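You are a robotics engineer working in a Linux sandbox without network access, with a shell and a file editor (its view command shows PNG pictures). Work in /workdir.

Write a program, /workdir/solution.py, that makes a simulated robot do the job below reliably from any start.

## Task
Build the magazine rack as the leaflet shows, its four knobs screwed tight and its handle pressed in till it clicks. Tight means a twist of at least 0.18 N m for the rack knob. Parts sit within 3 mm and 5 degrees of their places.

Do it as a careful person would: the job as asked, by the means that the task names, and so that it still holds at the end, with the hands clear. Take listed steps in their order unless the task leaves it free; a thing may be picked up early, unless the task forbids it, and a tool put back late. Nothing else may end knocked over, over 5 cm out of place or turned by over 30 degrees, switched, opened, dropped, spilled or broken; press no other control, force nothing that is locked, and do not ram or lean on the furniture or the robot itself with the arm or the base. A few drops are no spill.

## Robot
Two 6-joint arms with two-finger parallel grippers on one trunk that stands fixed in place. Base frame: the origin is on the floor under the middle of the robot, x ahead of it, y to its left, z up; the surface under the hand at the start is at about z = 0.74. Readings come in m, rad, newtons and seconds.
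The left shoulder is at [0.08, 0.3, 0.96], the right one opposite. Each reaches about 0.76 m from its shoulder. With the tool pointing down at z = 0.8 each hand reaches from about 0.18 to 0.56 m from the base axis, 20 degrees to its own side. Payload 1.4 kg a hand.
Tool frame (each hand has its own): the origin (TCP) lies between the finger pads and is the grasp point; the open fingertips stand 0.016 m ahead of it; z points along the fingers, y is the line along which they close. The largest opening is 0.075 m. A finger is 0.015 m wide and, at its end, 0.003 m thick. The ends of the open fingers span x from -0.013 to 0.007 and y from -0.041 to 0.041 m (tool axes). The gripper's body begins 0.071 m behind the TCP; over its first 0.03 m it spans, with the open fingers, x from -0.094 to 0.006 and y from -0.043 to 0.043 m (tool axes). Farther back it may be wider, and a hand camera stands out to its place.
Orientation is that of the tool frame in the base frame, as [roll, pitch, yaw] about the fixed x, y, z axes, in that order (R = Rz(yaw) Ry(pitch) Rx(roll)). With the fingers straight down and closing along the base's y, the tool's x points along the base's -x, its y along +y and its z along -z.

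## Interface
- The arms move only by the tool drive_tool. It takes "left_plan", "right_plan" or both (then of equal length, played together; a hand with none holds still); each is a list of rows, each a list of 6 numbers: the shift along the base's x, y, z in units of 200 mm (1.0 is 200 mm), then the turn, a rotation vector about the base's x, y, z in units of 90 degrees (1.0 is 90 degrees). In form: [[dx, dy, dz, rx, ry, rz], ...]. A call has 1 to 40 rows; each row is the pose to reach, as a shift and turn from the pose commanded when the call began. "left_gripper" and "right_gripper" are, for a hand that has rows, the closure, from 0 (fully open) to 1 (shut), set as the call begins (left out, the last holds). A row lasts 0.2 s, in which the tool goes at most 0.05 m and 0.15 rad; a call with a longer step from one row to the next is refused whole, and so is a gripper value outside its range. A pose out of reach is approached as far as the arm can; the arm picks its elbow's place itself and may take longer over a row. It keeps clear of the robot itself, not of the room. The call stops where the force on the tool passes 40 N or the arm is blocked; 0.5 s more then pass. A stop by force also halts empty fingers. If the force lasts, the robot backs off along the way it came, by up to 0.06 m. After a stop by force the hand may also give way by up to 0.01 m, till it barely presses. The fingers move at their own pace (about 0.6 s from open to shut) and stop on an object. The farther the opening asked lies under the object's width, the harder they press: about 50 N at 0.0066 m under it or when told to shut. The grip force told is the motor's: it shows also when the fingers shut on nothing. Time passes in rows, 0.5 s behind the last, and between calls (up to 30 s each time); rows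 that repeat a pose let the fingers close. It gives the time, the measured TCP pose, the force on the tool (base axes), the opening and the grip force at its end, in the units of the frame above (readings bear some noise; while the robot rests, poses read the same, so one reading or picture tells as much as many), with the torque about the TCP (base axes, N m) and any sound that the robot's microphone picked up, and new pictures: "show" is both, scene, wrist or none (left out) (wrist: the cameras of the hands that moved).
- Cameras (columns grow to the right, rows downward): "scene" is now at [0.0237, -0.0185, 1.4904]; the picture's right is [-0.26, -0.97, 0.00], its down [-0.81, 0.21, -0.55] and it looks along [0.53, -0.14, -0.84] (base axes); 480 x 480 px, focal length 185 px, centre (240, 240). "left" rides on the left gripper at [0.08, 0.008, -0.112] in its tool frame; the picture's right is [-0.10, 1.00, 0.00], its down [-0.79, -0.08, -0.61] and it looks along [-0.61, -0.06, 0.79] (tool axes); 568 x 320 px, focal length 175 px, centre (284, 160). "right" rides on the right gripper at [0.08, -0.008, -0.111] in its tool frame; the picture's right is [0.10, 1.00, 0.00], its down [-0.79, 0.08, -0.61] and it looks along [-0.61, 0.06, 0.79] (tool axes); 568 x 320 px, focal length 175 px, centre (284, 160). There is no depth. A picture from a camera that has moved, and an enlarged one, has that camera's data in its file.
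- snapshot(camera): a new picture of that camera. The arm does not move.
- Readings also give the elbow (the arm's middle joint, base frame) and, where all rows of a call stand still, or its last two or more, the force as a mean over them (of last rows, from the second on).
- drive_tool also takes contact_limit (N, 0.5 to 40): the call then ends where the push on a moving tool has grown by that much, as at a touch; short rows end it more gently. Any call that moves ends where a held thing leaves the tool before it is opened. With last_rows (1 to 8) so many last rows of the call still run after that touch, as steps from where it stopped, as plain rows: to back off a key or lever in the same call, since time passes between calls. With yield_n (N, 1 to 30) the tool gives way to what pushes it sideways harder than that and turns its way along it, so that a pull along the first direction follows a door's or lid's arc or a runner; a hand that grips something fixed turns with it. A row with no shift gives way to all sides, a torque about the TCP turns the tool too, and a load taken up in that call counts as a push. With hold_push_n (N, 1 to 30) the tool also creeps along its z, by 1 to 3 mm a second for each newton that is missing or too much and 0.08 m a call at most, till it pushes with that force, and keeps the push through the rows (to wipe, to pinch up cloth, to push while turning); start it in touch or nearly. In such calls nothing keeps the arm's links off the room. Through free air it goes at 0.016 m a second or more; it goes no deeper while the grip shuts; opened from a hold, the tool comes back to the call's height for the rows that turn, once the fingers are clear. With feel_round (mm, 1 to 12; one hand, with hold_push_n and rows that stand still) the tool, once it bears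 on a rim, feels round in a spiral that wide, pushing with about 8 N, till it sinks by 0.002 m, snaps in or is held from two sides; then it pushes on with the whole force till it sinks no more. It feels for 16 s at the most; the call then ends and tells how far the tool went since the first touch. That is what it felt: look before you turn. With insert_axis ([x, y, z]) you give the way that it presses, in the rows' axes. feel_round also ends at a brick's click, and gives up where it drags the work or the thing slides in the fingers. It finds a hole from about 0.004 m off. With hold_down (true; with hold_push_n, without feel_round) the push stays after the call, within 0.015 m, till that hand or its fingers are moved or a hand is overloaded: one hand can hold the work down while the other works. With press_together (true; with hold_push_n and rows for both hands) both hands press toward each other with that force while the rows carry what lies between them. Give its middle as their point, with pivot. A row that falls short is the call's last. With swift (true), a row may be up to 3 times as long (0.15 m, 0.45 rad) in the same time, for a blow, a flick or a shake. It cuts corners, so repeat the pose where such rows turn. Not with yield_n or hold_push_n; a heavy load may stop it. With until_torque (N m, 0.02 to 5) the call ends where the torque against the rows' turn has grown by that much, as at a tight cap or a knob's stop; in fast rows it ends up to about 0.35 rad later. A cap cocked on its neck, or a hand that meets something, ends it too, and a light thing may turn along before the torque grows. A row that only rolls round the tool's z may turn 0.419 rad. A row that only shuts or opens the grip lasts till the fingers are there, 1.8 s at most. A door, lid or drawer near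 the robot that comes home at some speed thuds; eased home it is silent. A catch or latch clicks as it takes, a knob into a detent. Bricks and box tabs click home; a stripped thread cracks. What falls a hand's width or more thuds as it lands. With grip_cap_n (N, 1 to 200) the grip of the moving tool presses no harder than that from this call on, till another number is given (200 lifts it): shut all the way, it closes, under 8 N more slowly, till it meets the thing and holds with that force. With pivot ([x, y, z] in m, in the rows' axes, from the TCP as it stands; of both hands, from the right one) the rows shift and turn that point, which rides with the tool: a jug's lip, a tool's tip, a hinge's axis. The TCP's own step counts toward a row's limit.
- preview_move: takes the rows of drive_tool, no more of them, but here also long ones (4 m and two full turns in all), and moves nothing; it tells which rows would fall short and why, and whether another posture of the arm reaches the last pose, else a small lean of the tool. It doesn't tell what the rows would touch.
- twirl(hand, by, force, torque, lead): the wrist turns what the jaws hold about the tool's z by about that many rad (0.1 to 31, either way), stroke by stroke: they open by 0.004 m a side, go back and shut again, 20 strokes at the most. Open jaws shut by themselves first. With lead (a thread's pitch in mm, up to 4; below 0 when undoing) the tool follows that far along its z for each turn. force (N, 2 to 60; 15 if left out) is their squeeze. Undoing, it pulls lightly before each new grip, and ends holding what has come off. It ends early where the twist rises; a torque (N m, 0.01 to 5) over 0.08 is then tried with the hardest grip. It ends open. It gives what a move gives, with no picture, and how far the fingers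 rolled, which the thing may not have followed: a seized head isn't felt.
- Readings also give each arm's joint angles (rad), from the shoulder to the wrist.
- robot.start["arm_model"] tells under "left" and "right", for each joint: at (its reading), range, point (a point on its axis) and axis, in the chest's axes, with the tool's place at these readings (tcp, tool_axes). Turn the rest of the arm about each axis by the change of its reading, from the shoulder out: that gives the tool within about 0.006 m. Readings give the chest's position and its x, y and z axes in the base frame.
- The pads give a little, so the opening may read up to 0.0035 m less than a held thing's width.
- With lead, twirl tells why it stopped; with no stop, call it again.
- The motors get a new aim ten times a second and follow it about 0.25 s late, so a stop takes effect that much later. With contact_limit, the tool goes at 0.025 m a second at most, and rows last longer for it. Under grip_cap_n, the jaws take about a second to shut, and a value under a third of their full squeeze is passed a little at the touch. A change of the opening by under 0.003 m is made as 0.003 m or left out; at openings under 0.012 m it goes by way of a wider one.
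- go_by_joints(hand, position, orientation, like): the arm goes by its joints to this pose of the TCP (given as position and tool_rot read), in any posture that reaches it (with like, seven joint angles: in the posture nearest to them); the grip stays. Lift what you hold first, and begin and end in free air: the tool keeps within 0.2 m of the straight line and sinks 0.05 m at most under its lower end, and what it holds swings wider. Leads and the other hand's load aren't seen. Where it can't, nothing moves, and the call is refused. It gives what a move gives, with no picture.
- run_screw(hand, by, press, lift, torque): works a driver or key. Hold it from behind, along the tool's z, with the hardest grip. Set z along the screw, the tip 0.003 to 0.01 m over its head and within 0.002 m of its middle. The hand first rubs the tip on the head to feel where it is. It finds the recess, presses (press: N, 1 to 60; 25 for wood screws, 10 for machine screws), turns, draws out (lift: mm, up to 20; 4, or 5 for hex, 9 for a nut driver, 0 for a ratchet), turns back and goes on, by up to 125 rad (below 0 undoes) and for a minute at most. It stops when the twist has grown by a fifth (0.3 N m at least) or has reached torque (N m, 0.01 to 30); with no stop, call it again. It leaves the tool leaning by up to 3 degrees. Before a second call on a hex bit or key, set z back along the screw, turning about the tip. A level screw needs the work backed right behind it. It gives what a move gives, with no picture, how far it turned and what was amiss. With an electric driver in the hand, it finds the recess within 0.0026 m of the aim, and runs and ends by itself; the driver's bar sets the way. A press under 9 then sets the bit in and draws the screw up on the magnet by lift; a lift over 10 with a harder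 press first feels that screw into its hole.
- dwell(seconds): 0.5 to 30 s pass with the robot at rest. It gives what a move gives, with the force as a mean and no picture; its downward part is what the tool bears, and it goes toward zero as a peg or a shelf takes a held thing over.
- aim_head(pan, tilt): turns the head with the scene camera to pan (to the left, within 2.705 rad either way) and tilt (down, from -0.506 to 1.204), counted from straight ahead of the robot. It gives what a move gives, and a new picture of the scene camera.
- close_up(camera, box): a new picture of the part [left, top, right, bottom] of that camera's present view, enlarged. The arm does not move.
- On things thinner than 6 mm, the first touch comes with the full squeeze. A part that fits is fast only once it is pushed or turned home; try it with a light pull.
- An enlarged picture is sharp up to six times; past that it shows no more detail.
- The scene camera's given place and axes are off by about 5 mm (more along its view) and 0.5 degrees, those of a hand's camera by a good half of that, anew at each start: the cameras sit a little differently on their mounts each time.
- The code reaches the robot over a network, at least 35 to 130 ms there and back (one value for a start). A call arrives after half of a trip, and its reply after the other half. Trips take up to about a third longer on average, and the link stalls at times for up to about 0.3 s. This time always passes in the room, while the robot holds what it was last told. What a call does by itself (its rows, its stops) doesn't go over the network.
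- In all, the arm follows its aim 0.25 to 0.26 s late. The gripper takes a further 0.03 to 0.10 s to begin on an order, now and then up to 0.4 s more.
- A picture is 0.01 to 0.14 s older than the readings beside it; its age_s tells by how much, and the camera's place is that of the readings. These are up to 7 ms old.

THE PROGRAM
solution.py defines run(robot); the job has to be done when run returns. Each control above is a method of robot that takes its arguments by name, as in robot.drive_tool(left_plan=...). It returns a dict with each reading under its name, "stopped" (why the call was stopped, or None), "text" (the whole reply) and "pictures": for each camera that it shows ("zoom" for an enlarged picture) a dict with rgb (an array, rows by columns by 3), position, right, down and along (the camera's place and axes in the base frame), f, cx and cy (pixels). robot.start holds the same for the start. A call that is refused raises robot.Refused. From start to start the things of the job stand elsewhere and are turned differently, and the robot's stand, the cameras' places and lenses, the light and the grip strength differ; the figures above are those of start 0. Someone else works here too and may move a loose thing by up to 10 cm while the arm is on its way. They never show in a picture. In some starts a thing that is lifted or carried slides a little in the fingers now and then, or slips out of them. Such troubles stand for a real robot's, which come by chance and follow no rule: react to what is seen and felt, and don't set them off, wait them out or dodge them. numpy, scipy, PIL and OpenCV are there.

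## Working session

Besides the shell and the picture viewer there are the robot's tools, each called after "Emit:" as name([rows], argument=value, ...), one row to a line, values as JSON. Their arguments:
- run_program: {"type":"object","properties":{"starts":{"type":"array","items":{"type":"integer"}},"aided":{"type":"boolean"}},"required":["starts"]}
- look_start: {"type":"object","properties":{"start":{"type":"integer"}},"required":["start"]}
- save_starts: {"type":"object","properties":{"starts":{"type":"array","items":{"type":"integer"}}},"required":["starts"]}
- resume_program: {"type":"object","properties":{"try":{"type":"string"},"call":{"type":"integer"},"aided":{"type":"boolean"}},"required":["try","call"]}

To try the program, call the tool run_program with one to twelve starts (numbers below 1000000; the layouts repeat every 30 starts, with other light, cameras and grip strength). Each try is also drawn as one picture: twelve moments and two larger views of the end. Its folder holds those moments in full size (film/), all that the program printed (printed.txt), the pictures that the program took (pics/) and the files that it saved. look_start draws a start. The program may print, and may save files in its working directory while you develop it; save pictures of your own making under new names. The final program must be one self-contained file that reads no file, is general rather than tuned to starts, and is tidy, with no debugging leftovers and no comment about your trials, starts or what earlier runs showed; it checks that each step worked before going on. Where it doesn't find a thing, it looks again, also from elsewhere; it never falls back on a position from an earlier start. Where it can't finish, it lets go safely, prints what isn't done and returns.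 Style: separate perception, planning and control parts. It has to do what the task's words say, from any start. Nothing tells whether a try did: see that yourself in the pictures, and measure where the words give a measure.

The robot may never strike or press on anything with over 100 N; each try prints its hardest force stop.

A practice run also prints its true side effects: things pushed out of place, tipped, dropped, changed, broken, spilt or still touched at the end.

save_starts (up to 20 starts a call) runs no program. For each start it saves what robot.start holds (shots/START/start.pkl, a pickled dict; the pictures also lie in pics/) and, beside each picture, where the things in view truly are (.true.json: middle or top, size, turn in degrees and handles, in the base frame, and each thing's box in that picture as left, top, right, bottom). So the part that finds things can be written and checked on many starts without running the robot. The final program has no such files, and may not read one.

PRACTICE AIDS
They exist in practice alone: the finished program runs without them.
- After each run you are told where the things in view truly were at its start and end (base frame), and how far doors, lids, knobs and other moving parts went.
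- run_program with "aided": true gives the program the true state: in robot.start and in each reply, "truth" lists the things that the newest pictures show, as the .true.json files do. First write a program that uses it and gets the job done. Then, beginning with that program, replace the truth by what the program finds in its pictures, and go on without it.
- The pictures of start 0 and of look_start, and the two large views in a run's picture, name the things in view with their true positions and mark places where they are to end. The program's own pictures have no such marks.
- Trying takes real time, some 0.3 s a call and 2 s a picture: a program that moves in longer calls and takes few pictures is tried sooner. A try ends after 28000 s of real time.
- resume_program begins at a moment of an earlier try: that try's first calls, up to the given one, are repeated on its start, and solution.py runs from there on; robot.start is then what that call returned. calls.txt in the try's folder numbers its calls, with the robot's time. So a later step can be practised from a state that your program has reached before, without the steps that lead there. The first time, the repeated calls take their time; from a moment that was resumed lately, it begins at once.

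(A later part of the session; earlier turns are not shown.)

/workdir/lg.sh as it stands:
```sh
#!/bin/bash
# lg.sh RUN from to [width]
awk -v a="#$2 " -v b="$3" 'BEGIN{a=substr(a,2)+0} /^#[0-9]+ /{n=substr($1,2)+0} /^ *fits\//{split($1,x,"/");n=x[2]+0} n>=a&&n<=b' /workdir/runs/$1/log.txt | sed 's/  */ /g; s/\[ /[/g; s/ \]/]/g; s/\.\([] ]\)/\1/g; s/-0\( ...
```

Emit:
run_program(starts=[94,105,63,47,121,128,129,131,133,136,138,139], aided=true)

```text
start 94: the program ran to its end; ended at 1411 s after 1014 calls; force stops 0; side effects: none; picture: runs/029_start94/film.png
truly, at the start (base frame, m): magazine rack base middle [0.564, 0.092, 0.823], turned 17.0 degrees; spindle middle [0.431, 0.412, 0.817], turned -67.0 degrees; spindle middle [0.45, 0.368, 0.817], turned -67.0 degrees; spindle middle [0.469, 0.324, 0.817], turned -67.0 degrees; spindle middle [0.488, 0.28, 0.817], turned -67.0 degrees; spindle middle [0.486, 0.436, 0.817], turned -67.0 degrees; spindle middle [0.505, 0.392, 0.817], turned -67.0 degrees; spindle middle [0.524, 0.348, 0.817], turned -67.0 degrees; spindle middle [0.543, 0.304, 0.817], turned -67.0 degrees; rack rail middle [0.561, -0.159, 0.75], turned -10.0 degrees; rack rail middle [0.565, -0.242, 0.75], turned -2.0 degrees; rack knob middle [0.61, 0.289, 0.751], turned -93.0 degrees; rack knob middle [0.359, 0.356, 0.751], turned 88.0 degrees; rack knob middle [0.542, -0.088, 0.751], turned -89.0 degrees; rack knob middle [0.4, -0.086, 0.751], turned -68.0 degrees; rack handle middle [0.492, -0.347, 0.862], turned 16.0 degrees
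truly, at the end (base frame, m): magazine rack base middle [0.43, 0.062, 0.823], turned 86.0 degrees; spindle middle [0.37, 0.039, 0.818], turned -108.0 degrees; spindle middle [0.367, -0.015, 0.818], turned 11.0 degrees; spindle middle [0.49, 0.086, 0.818], turned -49.0 degrees; spindle middle [0.483, -0.022, 0.818], turned -78.0 degrees; spindle middle [0.377, 0.147, 0.818], turned 177.0 degrees; spindle middle [0.374, 0.093, 0.818], turned -49.0 degrees; spindle middle [0.493, 0.14, 0.818], turned -124.0 degrees; spindle middle [0.486, 0.032, 0.818], turned -48.0 degrees; rack rail middle [0.488, 0.059, 0.887], turned 87.0 degrees; rack rail middle [0.372, 0.065, 0.887], turned 87.0 degrees; rack knob middle [0.38, 0.201, 0.908], turned -178.0 degrees; rack knob middle [0.496, 0.194, 0.908], turned 94.0 degrees; rack knob middle [0.364, -0.069, 0.908], turned 79.0 degrees; rack knob middle [0.479, -0.076, 0.908], turned 58.0 degrees; rack handle middle [0.43, 0.062, 0.864], turned 86.0 degrees
#474 Trouble while trying to screw a knob tight: the knob is no longer where it was.
#981 Trouble while trying to press in the handle: the left hand was stopped: stopped in row 3 (left hand): the held thing left the tool; the commanded pose is now the measured one.

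start 105: the program ran to its end; ended at 790 s after 570 calls; force stops 0; side effects: none; picture: runs/029_start105/film.png
truly, at the start (base frame, m): magazine rack base middle [0.529, 0.069, 0.823], turned 172.0 degrees; spindle middle [0.408, 0.41, 0.817], turned -87.0 degrees; spindle middle [0.411, 0.362, 0.817], turned -87.0 degrees; spindle middle [0.414, 0.315, 0.817], turned -87.0 degrees; spindle middle [0.416, 0.267, 0.817], turned -87.0 degrees; spindle middle [0.468, 0.414, 0.817], turned -87.0 degrees; spindle middle [0.471, 0.366, 0.817], turned -87.0 degrees; spindle middle [0.473, 0.318, 0.817], turned -87.0 degrees; spindle middle [0.476, 0.27, 0.817], turned -87.0 degrees; rack rail middle [0.46, -0.221, 0.75], turned 0.0 degrees; rack rail middle [0.482, -0.271, 0.75], turned -3.0 degrees; rack knob middle [0.325, 0.31, 0.751], turned 95.0 degrees; rack knob middle [0.327, 0.211, 0.751], turned 5.0 degrees; rack knob middle [0.523, -0.07, 0.751], turned 174.0 degrees; rack knob middle [0.598, -0.098, 0.751], turned -20.0 degrees; rack handle middle [0.457, -0.37, 0.862], turned -11.0 degrees
truly, at the end (base frame, m): magazine rack base middle [0.381, 0.0, 0.823], turned 90.0 degrees; spindle middle [0.323, -0.027, 0.818], turned -105.0 degrees; spindle middle [0.323, -0.082, 0.818], turned -120.0 degrees; spindle middle [0.438, 0.027, 0.818], turned -45.0 degrees; spindle middle [0.439, -0.081, 0.818], turned -74.0 degrees; spindle middle [0.322, 0.081, 0.818], turned 165.0 degrees; spindle middle [0.323, 0.026, 0.818], turned -45.0 degrees; spindle middle [0.439, 0.081, 0.818], turned -120.0 degrees; spindle middle [0.439, -0.027, 0.818], turned -44.0 degrees; rack rail middle [0.439, 0.001, 0.887], turned 90.0 degrees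; rack rail middle [0.323, -0.001, 0.887], turned 90.0 degrees; rack knob middle [0.325, 0.31, 0.751], turned 95.0 degrees; rack knob middle [0.327, 0.211, 0.751], turned 5.0 degrees; rack knob middle [0.419, -0.433, 0.751], turned 17.0 degrees; rack knob middle [0.439, -0.135, 0.908], turned 79.0 degrees; rack handle middle [0.457, -0.37, 0.862], turned -11.0 degrees
#543 Trouble while trying to screw a knob tight: the knob is no longer where it was.
#559 Trouble while trying to screw a knob tight: the right hand has no clear way.
#561 Trouble while trying to screw a knob tight: the right hand has no clear way.
#563 Trouble while trying to screw a knob tight: the right hand has no clear way.
#565 Trouble while trying to screw a knob tight: the right hand has no clear way.
#567 Trouble while trying to screw a knob tight: the right hand has no clear way.
#569 Trouble while trying to screw a knob tight: the right hand has no clear way.
#569 Not done: screw a knob tight (3 times)
#569 Not done: press in the handle
#569 Not done: check the rack

start 63: the program ran to its end; ended at 1337 s after 952 calls; force stops 0; side effects: none; picture: runs/029_start63/film.png
truly, at the start (base frame, m): magazine rack base middle [0.509, -0.018, 0.823], turned 96.0 degrees; spindle middle [0.465, 0.395, 0.817], turned -65.0 degrees; spindle middle [0.485, 0.351, 0.817], turned -65.0 degrees; spindle middle [0.506, 0.308, 0.817], turned -65.0 degrees; spindle middle [0.527, 0.265, 0.817], turned -65.0 degrees; spindle middle [0.519, 0.421, 0.817], turned -65.0 degrees; spindle middle [0.54, 0.377, 0.817], turned -65.0 degrees; spindle middle [0.56, 0.334, 0.817], turned -65.0 degrees; spindle middle [0.581, 0.291, 0.817], turned -65.0 degrees; rack rail middle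 [0.495, -0.215, 0.75], turned 0.0 degrees; rack rail middle [0.501, -0.314, 0.75], turned 2.0 degrees; rack knob middle [0.461, 0.183, 0.751], turned -155.0 degrees; rack knob middle [0.321, 0.181, 0.751], turned 29.0 degrees; rack knob middle [0.365, 0.043, 0.751], turned 81.0 degrees; rack knob middle [0.378, -0.058, 0.751], turned -60.0 degrees; rack handle middle [0.436, -0.385, 0.861], turned 2.0 degrees
truly, at the end (base frame, m): magazine rack base middle [0.378, -0.001, 0.823], turned 89.0 degrees; spindle middle [0.438, 0.079, 0.818], turned -167.0 degrees; spindle middle [0.437, 0.025, 0.818], turned -47.0 degrees; spindle middle [0.436, -0.029, 0.818], turned -46.0 degrees; spindle middle [0.435, -0.083, 0.818], turned -76.0 degrees; spindle middle [0.319, -0.081, 0.818], turned 119.0 degrees; spindle middle [0.32, -0.027, 0.818], turned -91.0 degrees; spindle middle [0.321, 0.027, 0.818], turned -151.0 degrees; spindle middle [0.322, 0.081, 0.818], turned -136.0 degrees; rack rail middle [0.437, -0.002, 0.887], turned 89.0 degrees; rack rail middle [0.321, 0.0, 0.887], turned 89.0 degrees; rack knob middle [0.323, 0.135, 0.908], turned 168.0 degrees; rack knob middle [0.439, 0.133, 0.908], turned 65.0 degrees; rack knob middle [0.434, -0.137, 0.908], turned 66.0 degrees; rack knob middle [0.318, -0.135, 0.908], turned -9.0 degrees; rack handle middle [0.378, -0.001, 0.864], turned 89.0 degrees
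#50 Trouble while trying to place the base: the knob slipped out of the fingers.

start 47: the program ran to its end; ended at 1277 s after 940 calls; force stops 0; side effects: none; picture: runs/029_start47/film.png
truly, at the start (base frame, m): magazine rack base middle [0.535, -0.026, 0.823], turned -85.0 degrees; spindle middle [0.491, 0.424, 0.817], turned -113.0 degrees; spindle middle [0.472, 0.38, 0.817], turned -113.0 degrees; spindle middle [0.454, 0.336, 0.817], turned -113.0 degrees; spindle middle [0.435, 0.291, 0.817], turned -113.0 degrees; spindle middle [0.546, 0.4, 0.817], turned -113.0 degrees; spindle middle [0.528, 0.356, 0.817], turned -113.0 degrees; spindle middle [0.509, 0.312, 0.817], turned -113.0 degrees; spindle middle [0.49, 0.268, 0.817], turned -113.0 degrees; rack rail middle [0.504, -0.231, 0.75], turned 3.0 degrees; rack rail middle [0.495, -0.277, 0.75], turned 0.0 degrees; rack knob middle [0.539, 0.204, 0.751], turned 171.0 degrees; rack knob middle [0.343, 0.107, 0.751], turned -15.0 degrees; rack knob middle [0.413, 0.184, 0.751], turned 21.0 degrees; rack knob middle [0.38, -0.099, 0.751], turned -46.0 degrees; rack handle middle [0.443, -0.381, 0.861], turned -8.0 degrees
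truly, at the end (base frame, m): magazine rack base middle [0.375, 0.0, 0.823], turned -90.0 degrees; spindle middle [0.318, -0.081, 0.818], turned 136.0 degrees; spindle middle [0.318, -0.028, 0.818], turned -164.0 degrees; spindle middle [0.432, 0.082, 0.818], turned -120.0 degrees; spindle middle [0.433, -0.026, 0.818], turned -45.0 degrees; spindle middle [0.317, 0.081, 0.818], turned 166.0 degrees; spindle middle [0.317, 0.027, 0.818], turned -119.0 degrees; spindle middle [0.433, 0.028, 0.818], turned -59.0 degrees; spindle middle [0.434, -0.08, 0.818], turned -164.0 degrees; rack rail middle [0.432, 0.001, 0.887], turned 91.0 degrees; rack rail middle [0.318, -0.001, 0.887], turned 90.0 degrees; rack knob middle [0.432, 0.136, 0.908], turned -121.0 degrees; rack knob middle [0.318, -0.135, 0.908], turned -68.0 degrees; rack knob middle [0.316, 0.135, 0.908], turned -49.0 degrees; rack knob middle [0.434, -0.134, 0.908], turned 8.0 degrees; rack handle middle [0.375, 0.0, 0.864], turned 91.0 degrees

start 121: the program ran to its end; ended at 1361 s after 1025 calls; force stops 0; side effects: none; picture: runs/029_start121/film.png
truly, at the start (base frame, m): magazine rack base middle [0.505, 0.0, 0.823], turned -90.0 degrees; spindle middle [0.352, 0.365, 0.817], turned -53.0 degrees; spindle middle [0.381, 0.327, 0.817], turned -53.0 degrees; spindle middle [0.41, 0.288, 0.817], turned -53.0 degrees; spindle middle [0.439, 0.25, 0.817], turned -53.0 degrees; spindle middle [0.399, 0.401, 0.817], turned -53.0 degrees; spindle middle [0.428, 0.363, 0.817], turned -53.0 degrees; spindle middle [0.457, 0.325, 0.817], turned -53.0 degrees; spindle middle [0.486, 0.287, 0.817], turned -53.0 degrees; rack rail middle [0.504, -0.213, 0.75], turned 7.0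 degrees; rack rail middle [0.507, -0.274, 0.75], turned 1.0 degrees; rack knob middle [0.347, 0.147, 0.751], turned -140.0 degrees; rack knob middle [0.386, -0.032, 0.751], turned 174.0 degrees; rack knob middle [0.347, -0.099, 0.751], turned 83.0 degrees; rack knob middle [0.679, -0.066, 0.751], turned 96.0 degrees; rack handle middle [0.52, -0.348, 0.861], turned 1.0 degrees
truly, at the end (base frame, m): magazine rack base middle [0.378, -0.005, 0.823], turned -91.0 degrees; spindle middle [0.319, -0.032, 0.818], turned -90.0 degrees; spindle middle [0.319, -0.086, 0.818], turned -105.0 degrees; spindle middle [0.435, -0.033, 0.818], turned -45.0 degrees; spindle middle [0.434, -0.087, 0.818], turned -75.0 degrees; spindle middle [0.321, 0.076, 0.818], turned -166.0 degrees; spindle middle [0.32, 0.022, 0.818], turned -45.0 degrees; spindle middle [0.436, 0.075, 0.818], turned -121.0 degrees; spindle middle [0.436, 0.021, 0.818], turned -46.0 degrees; rack rail middle [0.435, -0.005, 0.887], turned 89.0 degrees; rack rail middle [0.32, -0.005, 0.887], turned 89.0 degrees; rack knob middle [0.321, 0.13, 0.908], turned -87.0 degrees; rack knob middle [0.434, -0.141, 0.908], turned -120.0 degrees; rack knob middle [0.437, 0.129, 0.908], turned 91.0 degrees; rack knob middle [0.318, -0.14, 0.908], turned 180.0 degrees; rack handle middle [0.378, -0.005, 0.864], turned 89.0 degrees

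start 128: the program ran to its end; ended at 1272 s after 952 calls; force stops 0; side effects: none; picture: runs/029_start128/film.png
truly, at the start (base frame, m): magazine rack base middle [0.591, -0.08, 0.823], turned -96.0 degrees; spindle middle [0.532, 0.313, 0.817], turned -117.0 degrees; spindle middle [0.51, 0.271, 0.817], turned -117.0 degrees; spindle middle [0.488, 0.228, 0.817], turned -117.0 degrees; spindle middle [0.466, 0.185, 0.817], turned -117.0 degrees; spindle middle [0.586, 0.286, 0.817], turned -117.0 degrees; spindle middle [0.564, 0.243, 0.817], turned -117.0 degrees; spindle middle [0.542, 0.201, 0.817], turned -117.0 degrees; spindle middle [0.52, 0.158, 0.817], turned -117.0 degrees; rack rail middle [0.551, -0.323, 0.75], turned 174.0 degrees; rack rail middle [0.563, -0.384, 0.75], turned 1.0 degrees; rack knob middle [0.375, -0.248, 0.751], turned -109.0 degrees; rack knob middle [0.45, -0.209, 0.751], turned -1.0 degrees; rack knob middle [0.397, -0.017, 0.751], turned -179.0 degrees; rack knob middle [0.414, -0.15, 0.751], turned 23.0 degrees; rack handle middle [0.563, -0.493, 0.861], turned 16.0 degrees
truly, at the end (base frame, m): magazine rack base middle [0.42, -0.042, 0.823], turned -91.0 degrees; spindle middle [0.362, -0.014, 0.818], turned -121.0 degrees; spindle middle [0.361, -0.068, 0.818], turned -45.0 degrees; spindle middle [0.479, 0.038, 0.818], turned -105.0 degrees; spindle middle [0.477, -0.07, 0.818], turned -136.0 degrees; spindle middle [0.363, 0.039, 0.818], turned 164.0 degrees; spindle middle [0.361, -0.122, 0.818], turned 135.0 degrees; spindle middle [0.478, -0.015, 0.818], turned -136.0 degrees; spindle middle [0.476, -0.123, 0.818], turned -164.0 degrees; rack rail middle [0.477, -0.042,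 0.887], turned -91.0 degrees; rack rail middle [0.362, -0.042, 0.887], turned 89.0 degrees; rack knob middle [0.476, -0.178, 0.908], turned 5.0 degrees; rack knob middle [0.36, -0.176, 0.908], turned -40.0 degrees; rack knob middle [0.363, 0.094, 0.908], turned -156.0 degrees; rack knob middle [0.479, 0.092, 0.908], turned 75.0 degrees; rack handle middle [0.42, -0.042, 0.864], turned 89.0 degrees

start 129: the program ran to its end; ended at 1340 s after 926 calls; force stops 0; side effects: none; picture: runs/029_start129/film.png
truly, at the start (base frame, m): magazine rack base middle [0.549, 0.044, 0.823], turned -89.0 degrees; spindle middle [0.499, 0.45, 0.817], turned -87.0 degrees; spindle middle [0.502, 0.402, 0.817], turned -87.0 degrees; spindle middle [0.505, 0.354, 0.817], turned -87.0 degrees; spindle middle [0.508, 0.306, 0.817], turned -87.0 degrees; spindle middle [0.559, 0.454, 0.817], turned -87.0 degrees; spindle middle [0.562, 0.406, 0.817], turned -87.0 degrees; spindle middle [0.565, 0.358, 0.817], turned -87.0 degrees; spindle middle [0.567, 0.31, 0.817], turned -87.0 degrees; rack rail middle [0.459, -0.164, 0.75], turned 8.0 degrees; rack rail middle [0.464, -0.237, 0.75], turned -4.0 degrees; rack knob middle [0.394, 0.21, 0.751], turned -84.0 degrees; rack knob middle [0.523, 0.239, 0.751], turned 100.0 degrees; rack knob middle [0.388, 0.11, 0.751], turned 168.0 degrees; rack knob middle [0.362, 0.013, 0.751], turned -87.0 degrees; rack handle middle [0.496, -0.352, 0.861], turned -2.0 degrees
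truly, at the end (base frame, m): magazine rack base middle [0.383, 0.042, 0.823], turned -90.0 degrees; spindle middle [0.44, 0.123, 0.818], turned 165.0 degrees; spindle middle [0.441, 0.069, 0.818], turned -45.0 degrees; spindle middle [0.441, 0.015, 0.818], turned -45.0 degrees; spindle middle [0.441, -0.039, 0.818], turned -104.0 degrees; spindle middle [0.325, 0.123, 0.818], turned 180.0 degrees; spindle middle [0.325, 0.069, 0.818], turned -120.0 degrees; spindle middle [0.325, 0.015, 0.818], turned -165.0 degrees; spindle middle [0.325, -0.039, 0.818], turned -165.0 degrees; rack rail middle [0.325, 0.041, 0.887], turned 90.0 degrees; rack rail middle [0.44, 0.043, 0.887], turned 90.0 degrees; rack knob middle [0.441, 0.177, 0.908], turned 178.0 degrees; rack knob middle [0.325, 0.177, 0.908], turned 152.0 degrees; rack knob middle [0.441, -0.093, 0.908], turned 69.0 degrees; rack knob middle [0.325, -0.093, 0.908], turned -35.0 degrees; rack handle middle [0.383, 0.042, 0.864], turned 90.0 degrees

start 131: the program ran to its end; ended at 1288 s after 938 calls; force stops 0; side effects: none; picture: runs/029_start131/film.png
truly, at the start (base frame, m): magazine rack base middle [0.589, -0.033, 0.823], turned -92.0 degrees; spindle middle [0.46, 0.352, 0.817], turned -88.0 degrees; spindle middle [0.461, 0.304, 0.817], turned -88.0 degrees; spindle middle [0.463, 0.256, 0.817], turned -88.0 degrees; spindle middle [0.464, 0.208, 0.817], turned -88.0 degrees; spindle middle [0.519, 0.354, 0.817], turned -88.0 degrees; spindle middle [0.521, 0.306, 0.817], turned -88.0 degrees; spindle middle [0.523, 0.258, 0.817], turned -88.0 degrees; spindle middle [0.524, 0.21, 0.817], turned -88.0 degrees; rack rail middle [0.49, -0.247, 0.75], turned -5.0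 degrees; rack rail middle [0.513, -0.365, 0.75], turned -3.0 degrees; rack knob middle [0.404, -0.106, 0.751], turned -153.0 degrees; rack knob middle [0.464, 0.153, 0.751], turned -3.0 degrees; rack knob middle [0.349, -0.023, 0.751], turned 150.0 degrees; rack knob middle [0.371, 0.041, 0.751], turned -42.0 degrees; rack handle middle [0.518, -0.442, 0.861], turned 1.0 degrees
truly, at the end (base frame, m): magazine rack base middle [0.382, -0.009, 0.823], turned -89.0 degrees; spindle middle [0.325, -0.036, 0.818], turned -104.0 degrees; spindle middle [0.326, -0.09, 0.818], turned -104.0 degrees; spindle middle [0.44, 0.019, 0.818], turned -44.0 degrees; spindle middle [0.441, -0.089, 0.818], turned -165.0 degrees; spindle middle [0.324, 0.072, 0.818], turned -179.0 degrees; spindle middle [0.324, 0.018, 0.818], turned -45.0 degrees; spindle middle [0.44, 0.073, 0.818], turned -119.0 degrees; spindle middle [0.441, -0.035, 0.818], turned -59.0 degrees; rack rail middle [0.44, -0.007, 0.887], turned 91.0 degrees; rack rail middle [0.325, -0.01, 0.887], turned 91.0 degrees; rack knob middle [0.323, 0.126, 0.908], turned -115.0 degrees; rack knob middle [0.439, 0.127, 0.908], turned -37.0 degrees; rack knob middle [0.442, -0.143, 0.908], turned 173.0 degrees; rack knob middle [0.326, -0.144, 0.908], turned 10.0 degrees; rack handle middle [0.382, -0.009, 0.864], turned 91.0 degrees

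start 133: the program ran to its end; ended at 1318 s after 895 calls; force stops 0; side effects: none; picture: runs/029_start133/film.png
truly, at the start (base frame, m): magazine rack base middle [0.552, -0.007, 0.823], turned -85.0 degrees; spindle middle [0.453, 0.362, 0.817], turned -88.0 degrees; spindle middle [0.454, 0.314, 0.817], turned -88.0 degrees; spindle middle [0.456, 0.266, 0.817], turned -88.0 degrees; spindle middle [0.457, 0.218, 0.817], turned -88.0 degrees; spindle middle [0.513, 0.364, 0.817], turned -88.0 degrees; spindle middle [0.514, 0.316, 0.817], turned -88.0 degrees; spindle middle [0.516, 0.268, 0.817], turned -88.0 degrees; spindle middle [0.517, 0.22, 0.817], turned -88.0 degrees; rack rail middle [0.457, -0.214, 0.75], turned -1.0 degrees; rack rail middle [0.528, -0.295, 0.75], turned 172.0 degrees; rack knob middle [0.319, 0.032, 0.751], turned 129.0 degrees; rack knob middle [0.384, 0.359, 0.751], turned -41.0 degrees; rack knob middle [0.339, -0.106, 0.751], turned -121.0 degrees; rack knob middle [0.428, 0.065, 0.751], turned -79.0 degrees; rack handle middle [0.503, -0.409, 0.861], turned -13.0 degrees
truly, at the end (base frame, m): magazine rack base middle [0.385, 0.0, 0.823], turned -91.0 degrees; spindle middle [0.326, -0.026, 0.818], turned -106.0 degrees; spindle middle [0.325, -0.08, 0.818], turned -106.0 degrees; spindle middle [0.443, 0.026, 0.818], turned -46.0 degrees; spindle middle [0.441, -0.082, 0.818], turned -76.0 degrees; spindle middle [0.328, 0.082, 0.818], turned 179.0 degrees; spindle middle [0.327, 0.028, 0.818], turned -46.0 degrees; spindle middle [0.444, 0.08, 0.818], turned -121.0 degrees; spindle middle [0.442, -0.029, 0.818], turned -46.0 degrees; rack rail middle [0.442, -0.001, 0.887], turned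 89.0 degrees; rack rail middle [0.327, 0.001, 0.887], turned -91.0 degrees; rack knob middle [0.324, -0.134, 0.908], turned 154.0 degrees; rack knob middle [0.445, 0.134, 0.908], turned -51.0 degrees; rack knob middle [0.44, -0.136, 0.908], turned -66.0 degrees; rack knob middle [0.329, 0.136, 0.908], turned 21.0 degrees; rack handle middle [0.385, 0.0, 0.864], turned 89.0 degrees

start 136: the program ran to its end; ended at 1264 s after 877 calls; force stops 0; side effects: none; picture: runs/029_start136/film.png
truly, at the start (base frame, m): magazine rack base middle [0.499, 0.007, 0.823], turned 173.0 degrees; spindle middle [0.482, 0.318, 0.817], turned -102.0 degrees; spindle middle [0.472, 0.271, 0.817], turned -102.0 degrees; spindle middle [0.463, 0.224, 0.817], turned -102.0 degrees; spindle middle [0.453, 0.177, 0.817], turned -102.0 degrees; spindle middle [0.541, 0.306, 0.817], turned -102.0 degrees; spindle middle [0.531, 0.259, 0.817], turned -102.0 degrees; spindle middle [0.521, 0.212, 0.817], turned -102.0 degrees; spindle middle [0.511, 0.165, 0.817], turned -102.0 degrees; rack rail middle [0.561, -0.232, 0.75], turned 0.0 degrees; rack rail middle [0.473, -0.289, 0.75], turned 5.0 degrees; rack knob middle [0.338, 0.27, 0.751], turned -129.0 degrees; rack knob middle [0.39, 0.212, 0.751], turned 90.0 degrees; rack knob middle [0.43, -0.151, 0.751], turned 173.0 degrees; rack knob middle [0.393, 0.163, 0.751], turned -86.0 degrees; rack handle middle [0.525, -0.38, 0.861], turned -9.0 degrees
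truly, at the end (base frame, m): magazine rack base middle [0.369, -0.033, 0.823], turned 92.0 degrees; spindle middle [0.312, -0.062, 0.818], turned -102.0 degrees; spindle middle [0.314, -0.115, 0.818], turned -103.0 degrees; spindle middle [0.427, -0.004, 0.818], turned -43.0 degrees; spindle middle [0.428, -0.058, 0.818], turned -73.0 degrees; spindle middle [0.309, 0.046, 0.818], turned 167.0 degrees; spindle middle [0.311, -0.008, 0.818], turned -58.0 degrees; spindle middle [0.425, 0.05, 0.818], turned -118.0 degrees; spindle middle [0.43, -0.112, 0.818], turned -163.0 degrees; rack rail middle [0.427, -0.031, 0.887], turned 92.0 degrees; rack rail middle [0.312, -0.035, 0.887], turned 92.0 degrees; rack knob middle [0.307, 0.1, 0.908], turned -136.0 degrees; rack knob middle [0.423, 0.104, 0.908], turned 100.0 degrees; rack knob middle [0.431, -0.166, 0.908], turned -148.0 degrees; rack knob middle [0.315, -0.169, 0.908], turned -17.0 degrees; rack handle middle [0.369, -0.033, 0.864], turned 92.0 degrees

start 138: the program ran to its end; ended at 1316 s after 969 calls; force stops 0; side effects: none; picture: runs/029_start138/film.png
truly, at the start (base frame, m): magazine rack base middle [0.485, -0.064, 0.823], turned -93.0 degrees; spindle middle [0.35, 0.357, 0.817], turned -79.0 degrees; spindle middle [0.359, 0.31, 0.817], turned -79.0 degrees; spindle middle [0.368, 0.263, 0.817], turned -79.0 degrees; spindle middle [0.378, 0.216, 0.817], turned -79.0 degrees; spindle middle [0.408, 0.369, 0.817], turned -79.0 degrees; spindle middle [0.418, 0.322, 0.817], turned -79.0 degrees; spindle middle [0.427, 0.275, 0.817], turned -79.0 degrees; spindle middle [0.437, 0.228, 0.817], turned -79.0 degrees; rack rail middle [0.497, -0.284, 0.75],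 turned -1.0 degrees; rack rail middle [0.446, -0.354, 0.75], turned 1.0 degrees; rack knob middle [0.348, 0.129, 0.751], turned -123.0 degrees; rack knob middle [0.326, 0.045, 0.751], turned -54.0 degrees; rack knob middle [0.339, -0.06, 0.751], turned -90.0 degrees; rack knob middle [0.309, -0.134, 0.751], turned -59.0 degrees; rack handle middle [0.429, -0.457, 0.861], turned -20.0 degrees
truly, at the end (base frame, m): magazine rack base middle [0.337, -0.008, 0.823], turned -92.0 degrees; spindle middle [0.279, -0.034, 0.818], turned -107.0 degrees; spindle middle [0.277, -0.088, 0.818], turned -106.0 degrees; spindle middle [0.396, 0.017, 0.818], turned -47.0 degrees; spindle middle [0.393, -0.091, 0.818], turned -107.0 degrees; spindle middle [0.282, 0.075, 0.818], turned 178.0 degrees; spindle middle [0.28, 0.02, 0.818], turned -47.0 degrees; spindle middle [0.398, 0.071, 0.818], turned -122.0 degrees; spindle middle [0.395, -0.037, 0.818], turned -47.0 degrees; rack rail middle [0.396, -0.01, 0.887], turned 88.0 degrees; rack rail middle [0.28, -0.007, 0.887], turned 88.0 degrees; rack knob middle [0.4, 0.125, 0.908], turned -117.0 degrees; rack knob middle [0.275, -0.141, 0.908], turned -34.0 degrees; rack knob middle [0.284, 0.129, 0.908], turned -53.0 degrees; rack knob middle [0.391, -0.145, 0.908], turned -21.0 degrees; rack handle middle [0.337, -0.008, 0.864], turned 88.0 degrees

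start 139: the program ran to its end; ended at 1486 s after 975 calls; force stops 0; side effects: none; picture: runs/029_start139/film.png
truly, at the start (base frame, m): magazine rack base middle [0.485, 0.016, 0.823], turned -99.0 degrees; spindle middle [0.405, 0.378, 0.817], turned -68.0 degrees; spindle middle [0.423, 0.333, 0.817], turned -68.0 degrees; spindle middle [0.441, 0.289, 0.817], turned -68.0 degrees; spindle middle [0.459, 0.244, 0.817], turned -68.0 degrees; spindle middle [0.479, 0.356, 0.817], turned -68.0 degrees; spindle middle [0.497, 0.311, 0.817], turned -68.0 degrees; spindle middle [0.514, 0.267, 0.817], turned -68.0 degrees; rack rail middle [0.542, -0.21, 0.75], turned -180.0 degrees; rack rail middle [0.558, -0.264, 0.75], turned -2.0 degrees; rack knob middle [0.328, 0.151, 0.751], turned -4.0 degrees; rack knob middle [0.334, 0.064, 0.751], turned 63.0 degrees; rack knob middle [0.334, 0.235, 0.751], turned 144.0 degrees; rack knob middle [0.339, -0.179, 0.751], turned 112.0 degrees; rack handle middle [0.439, -0.395, 0.861], turned -28.0 degrees; handle holder middle [0.439, -0.395, 0.763], turned -28.0 degrees
truly, at the end (base frame, m): magazine rack base middle [0.371, -0.001, 0.823], turned -91.0 degrees; spindle middle [0.313, -0.027, 0.818], turned -105.0 degrees; spindle middle [0.312, -0.081, 0.818], turned -105.0 degrees; spindle middle [0.43, 0.025, 0.818], turned -46.0 degrees; spindle middle [0.428, -0.083, 0.818], turned -77.0 degrees; spindle middle [0.315, 0.081, 0.818], turned -167.0 degrees; spindle middle [0.314, 0.027, 0.818], turned -46.0 degrees; spindle middle [0.431, 0.079, 0.818], turned -122.0 degrees; spindle middle [0.429, -0.029, 0.818], turned -46.0 degrees; rack rail middle [0.43, -0.002, 0.887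], turned -91.0 degrees; rack rail middle [0.314, -0.001, 0.887], turned 89.0 degrees; rack knob middle [0.316, 0.135, 0.908], turned 33.0 degrees; rack knob middle [0.427, -0.137, 0.908], turned 85.0 degrees; rack knob middle [0.432, 0.133, 0.908], turned 136.0 degrees; rack knob middle [0.311, -0.135, 0.908], turned -152.0 degrees; rack handle middle [0.371, -0.001, 0.864], turned 89.0 degrees
#435 Trouble while trying to set a rail: the rail slipped out of the fingers.
#514 Trouble while trying to find a rail: the right hand has no clear way.
```

```bash
cd /workdir; ./lg.sh 029_start105 536 563 200 | grep -v "attempt\|fits/[0-9]*bb" | head -50; ls runs/029_start105/*.pkl | tail -3
```

```text
#536 724s R 4r [0 0.1 0 0 0.1 -2.5] p[436.6 -132.7 919.8] F[5.9 3.3 5.2] T[-0.06, 0.3, 0.31] w25.4 g58 
#537 725s R 4r [0 0.1 0 0 0.1 -2.5] p[436.8 -132.9 919.5] F[1.3 2 3.1] T[-0.08, 0.09, 0.44] w25.4 g59 
#538 726s {right_gripper: 0.44} R 1r [0 0 0 0 0 0] p[435.7 -132.9 918.6] F[-5.9 -2.5 -1.3] T[-0.03, -0.02, 0.07] w42.4 g0 
 peak 0.44
#539 728s R 4r [0 -0.1 40.1 0 0 0.1] p[436.3 -131.5 958.4] F[-5.2 -3.5 -3] T[0.0, 0.0, 0.0] w42.4 g0 
== checkpoint screw a knob tight call 539 t=728
#540 737s R 24r [-44.1 -391.5 -93.6 5.2 -3.3 -120] p[392.7 -524.2 864.3] F[-3.7 3 0.2] T[-0.04, -0.04, -0.03] w42.4 g0 
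#541 738s R 4r [-19.3 13 -65.5 3.1 4.6 0] p[371.4 -510.5 799.5] F[-0.3 -0.4 1.8] T[-0.01, 0.06, 0.0] w42.4 g0 
 fits/543 0.2s [(136, 179), (75, 101)] right hand[-0.2 1.6 -1.4 -0.4 0 -0.1](0, 0) knob[0 0 0 0 0 0](0, 48)~0.04
!! Trouble while trying to screw a knob tight: the knob is no longer where it was.
#544 740s R 5r [-0.6 0.4 50.3 -0.1 -0.1 0] p[371.1 -509.8 847.1] F[0.9 0.1 -2.4] T[-0.01, 0.0, 0.01] w42.4 g0 
#545 746s L 21r [-338.1 223.1 12.8 -22.4 20.8 128.2] p[199.8 525.9 1043.8] F[1.5 1.4 2] T[0.0, -0.04, -0.04] w27.6 g0 
#546 748s R 10r [-169.8 -1.5 192.3 -14 -14.1 -24.9] p[204.1 -512.4 1039.7] F[0.8 -2.2 2.1] T[-0.04, -0.03, 0.03] w42.4 g0 
 fits/548 0.4s [(225, 247), (332, 377)] base[-1.3 -1.1 0 0 0 0.2](280, 308)~0.90 handle stand[-1 0.8 0 0 0 -0.1](196, 210)~0.73 spindle tray[0 -0.3 0 0 0 0](35, 36)~0.86 knob[0.1 -0.3 0 0 0 0](24, 24)
 fits/549 0.1s [(0, 24)] knob[0 0 0 0 0 0](0, 24)~0.08
 fits/549b 0.0s [(0, 24)] knob[0 0 0 0 0 0](0, 24)~0.08
#552 754s R 19r [273.8 -100.5 -53.3 -38 7 115.4] p[474.5 -612.5 987.5] F[-5.3 4.4 -1.7] T[-0.02, 0.03, -0.01] w42.4 g0 
 fits/553 0.2s [(120, 156)] right hand[-2.3 0.6 1.3 -0.2 -0.6 0](0, 0)
 fits/558 0.1s [(10, 13), (0, 0), (19, 25)] site[-2 9.9 -0.6 0 -0.1 -0.2](29, 38)
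 fits/558b 0.2s [(9, 13), (0, 0), (20, 25)] site[-2 10 -20.4 0 0 -0.3](29, 38)
 truth knob at [419 -433 751] err [2 -0.8 -0.1] yaw -88.9/17.0 tilt 0.0/0
#559 762s R 19r [-274.5 100.8 55 37.8 -7.4 -115.4] p[201.8 -513.2 1043.1] F[-0.3 -1.1 -1] T[-0.01, -0.07, 0.02] w42.4 g0 
== checkpoint find a knob call 559 t=762
!! Trouble while trying to screw a knob tight: the right hand has no clear way.
 fits/561 0.3s [(232, 248), (343, 362)] base[-1.3 -1.1 0 0 0 0.2](281, 307)~0.90 handle stand[-1 0.7 0 0 0 -0.1](198, 207)~0.84 spindle tray[0.1 -0.1 0 0 0 0](36, 36)~0.90 knob[0.2 -0.4 0 0 0 0](24, 2
!! Trouble while trying to screw a knob tight: the right hand has no clear way.
 fits/563 0.4s [(230, 248), (339, 362)] base[-1.3 -1.1 0 0 0 0.2](281, 308)~0.90 handle stand[-1 0.7 0 0 0 -0.1](192, 206)~0.73 spindle tray[0.1 -0.2 0 0 0 0](36, 36)~0.90 knob[0.3 -0.5 0 0 0 0](24, 2
!! Trouble while trying to screw a knob tight: the right hand has no clear way.
runs/029_start105/state_442.pkl
runs/029_start105/state_539.pkl
runs/029_start105/state_559.pkl
```

```bash
cd /workdir && ./lg.sh 029_start94 965 1000 220 | head -60
```

```text
 fits/965 0.4s [(462, 573), (172, 197)] left hand[1.2 0.2 -0.2 -0.1 0.5 0](0, 0) base[0 -0.1 0 0 0 0](611, 747)~0.84
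#966 1341s L 3r [-0.5 0.7 -23.7 -0.5 0.2 0.2] p[430.6 75.6 999] F[-4.3 0.6 -2.4] T[0.0, -0.03, 0.04] w13.4 g0 
 fits/968 0.4s [(467, 568), (174, 206)] left hand[1 0.1 -0.2 0 0.2 0](0, 0) base[0 0 0 0 0 0](621, 753)~0.85
#969 1343s L 2r [0.4 -0.7 -3.8 -0.1 -0.1 0.1] p[431.4 75.7 997.5] F[1.2 -0.8 2.2] T[0.05, 0.04, 0.02] w13.4 g0 
#970 1344s L 2r [0 -0.5 -0.4 -0.1 0 0] p[431.4 75.7 997.5] F[0.9 -0.3 1.6] T[0.03, 0.0, 0.04] w13.4 g0 
#971 1345s L 4r [0 0.7 -7.4 0.1 0.1 0] p[431.8 69.7 994.7] F[4.4 -1.5 7.8] T[0.01, 0.03, -0.02] w13.9 g2 
#972 1346s L 3r [0 0 -3 0 0 0] p[431.8 68 994.2] F[3.5 -1.1 9.7] T[0.02, 0.01, -0.02] w14.0 g2 
#973 1348s L 3r [0 0 -3 0 0 0] p[432.2 66.2 993.4] F[2.9 -0.5 11.9] T[0.02, 0.05, -0.01] w14.2 g4 
#974 1349s L 3r [0 0 -3 0 0 0] p[432.3 64.1 992.8] F[1.9 -0.4 13.7] T[0.03, -0.01, -0.02] w14.3 g4 
#975 1350s L 3r [0 0 -3 0 0 0] p[432.2 61 992] F[0.7 0.1 16.4] T[0.05, 0.02, 0.01] w14.5 g6 
#976 1351s L 3r [0 0 -3 0 0 0] p[433.3 60 991.1] F[-0.9 -0.9 16] T[0.03, -0.01, 0.0] w15.0 g8 
#977 1352s L 3r [0 0 -3 0 0 0] p[433.5 59.5 990.1] F[-1.6 1.2 19.5] T[0.02, -0.02, 0.02] w15.1 g8 
#978 1353s L 3r [0 0 -3 0 0 0] p[431.5 59.8 989.3] F[-2.5 0.6 20.2] T[0.03, -0.06, -0.02] w15.4 g9 heard: snap
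#979 1355s L 3r [0 0 -3 0 0 0] p[430.5 58.3 987.4] F[-3.8 2.4 22.6] T[0.03, 0.01, 0.0] w15.8 g25 
#980 1356s L 3r [0 0 -3 0 0 0] p[429.9 58.6 985.8] F[-1.7 2.3 24.4] T[0.04, 0.04, -0.04] w15.8 g25 
#981 1357s L 6r [-0.6 0.2 65 0 0 0] p[431.4 69.7 995] F[-1 0.4 1.1] T[-0.1, -0.05, -0.02] w11.3 g1 STOP row 3 (left hand): the held thing left the tool; the commanded pose is now the measured one 
!! Trouble while trying to press in the handle: the left hand was stopped: stopped in row 3 (left hand): the held thing left the tool; the commanded pose is now the measured one.
#982 1358s L 3r [-0.2 0.1 24.9 0 0 0] p[431.2 68.5 1020.5] F[-6.6 2.4 -3.9] T[-0.04, -0.08, 0.02] w14.2 g0 
#983 1364s L 23r [-223.3 432.1 17.3 6.9 24.6 147.1] p[206.9 501.8 1036] F[1.5 1.2 2.6] T[0.0, 0.01, -0.03] w14.2 g0 
 fits/985 0.2s [(263, 360), (191, 237)] base[0.1 0.1 0 0 0 0](387, 528)~0.76 handle stand[-0.3 -0.3 0 0 0 0](36, 38)~0.75 spindle tray[0.2 -0.1 0 0 0 0](31, 31)~0.89
#986 1370s L 23r [223.8 -426.7 -10.3 -6.3 -21.5 -146.9] p[432.8 74.9 1026.6] F[2.6 -1.9 1.5] T[0.06, 0.02, 0.0] w14.2 g0 
 fits/988 0.4s [(484, 575), (173, 201)] left hand[0.2 -0.3 -0.3 -0.1 0.3 -0.1](0, 0) base[-0.1 0.1 0 0 0 0](636, 754)~0.85
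#989 1372s L 4r [-0.3 0.1 -25.4 -0.2 -0.1 -0.5] p[431.2 76.2 1000] F[5.4 -3 2.7] T[0.06, 0.03, 0.03] w14.2 g0 
 fits/991 0.4s [(478, 572), (173, 205)] left hand[0.7 -0.1 0.4 0 0.2 0](0, 0) base[0 0 0 0 0 0](631, 757)~0.87
#992 1373s L 2r [0.3 -0.5 -3.8 -0.2 -0.1 0] p[432 75.4 997.5] F[3.1 -0.7 1.9] T[0.03, 0.03, 0.0] w14.2 g0 
#993 1375s L 4r [0.2 0.2 -7.6 0.2 0.1 0] p[432 73.1 993.8] F[-2 0.7 2.9] T[0.02, 0.0, 0.03] w14.3 g1 
#994 1376s L 3r [0 0 -3 0 0 0] p[432 71 993.4] F[3.5 -2.2 7.4] T[0.06, 0.02, 0.04] w14.5 g2 
#995 1377s L 3r [0 0 -3 0 0 0] p[432 68.6 992.5] F[1.8 -1.3 9.8] T[0.1, 0.02, 0.05] w14.6 g3 
#996 1378s L 3r [0 0 -3 0 0 0] p[431.7 64.9 992.6] F[-0.7 0 11.1] T[-0.02, 0.0, 0.03] w12.6 g4 
#997 1380s L 3r [0 0 -3 0 0 0] p[432 63.1 991.9] F[0.1 -0.7 15.1] T[0.01, -0.02, -0.02] w12.7 g5 
#998 1381s L 3r [0 0 -3 0 0 0] p[431.5 60.9 991.7] F[0.9 -0.7 15.8] T[0.02, 0.03, 0.04] w12.8 g5 
#999 1382s L 3r [0 0 -3 0 0 0] p[431.3 58.7 991.1] F[-0.1 -0.1 17.9] T[0.03, -0.01, -0.01] w13.0 g6 
#1000 1383s L 3r [0 0 -3 0 0 0] p[431.2 55.8 990.4] F[-1.5 0.7 19.5] T[0.01, 0.03, 0.01] w13.1 g6 
```

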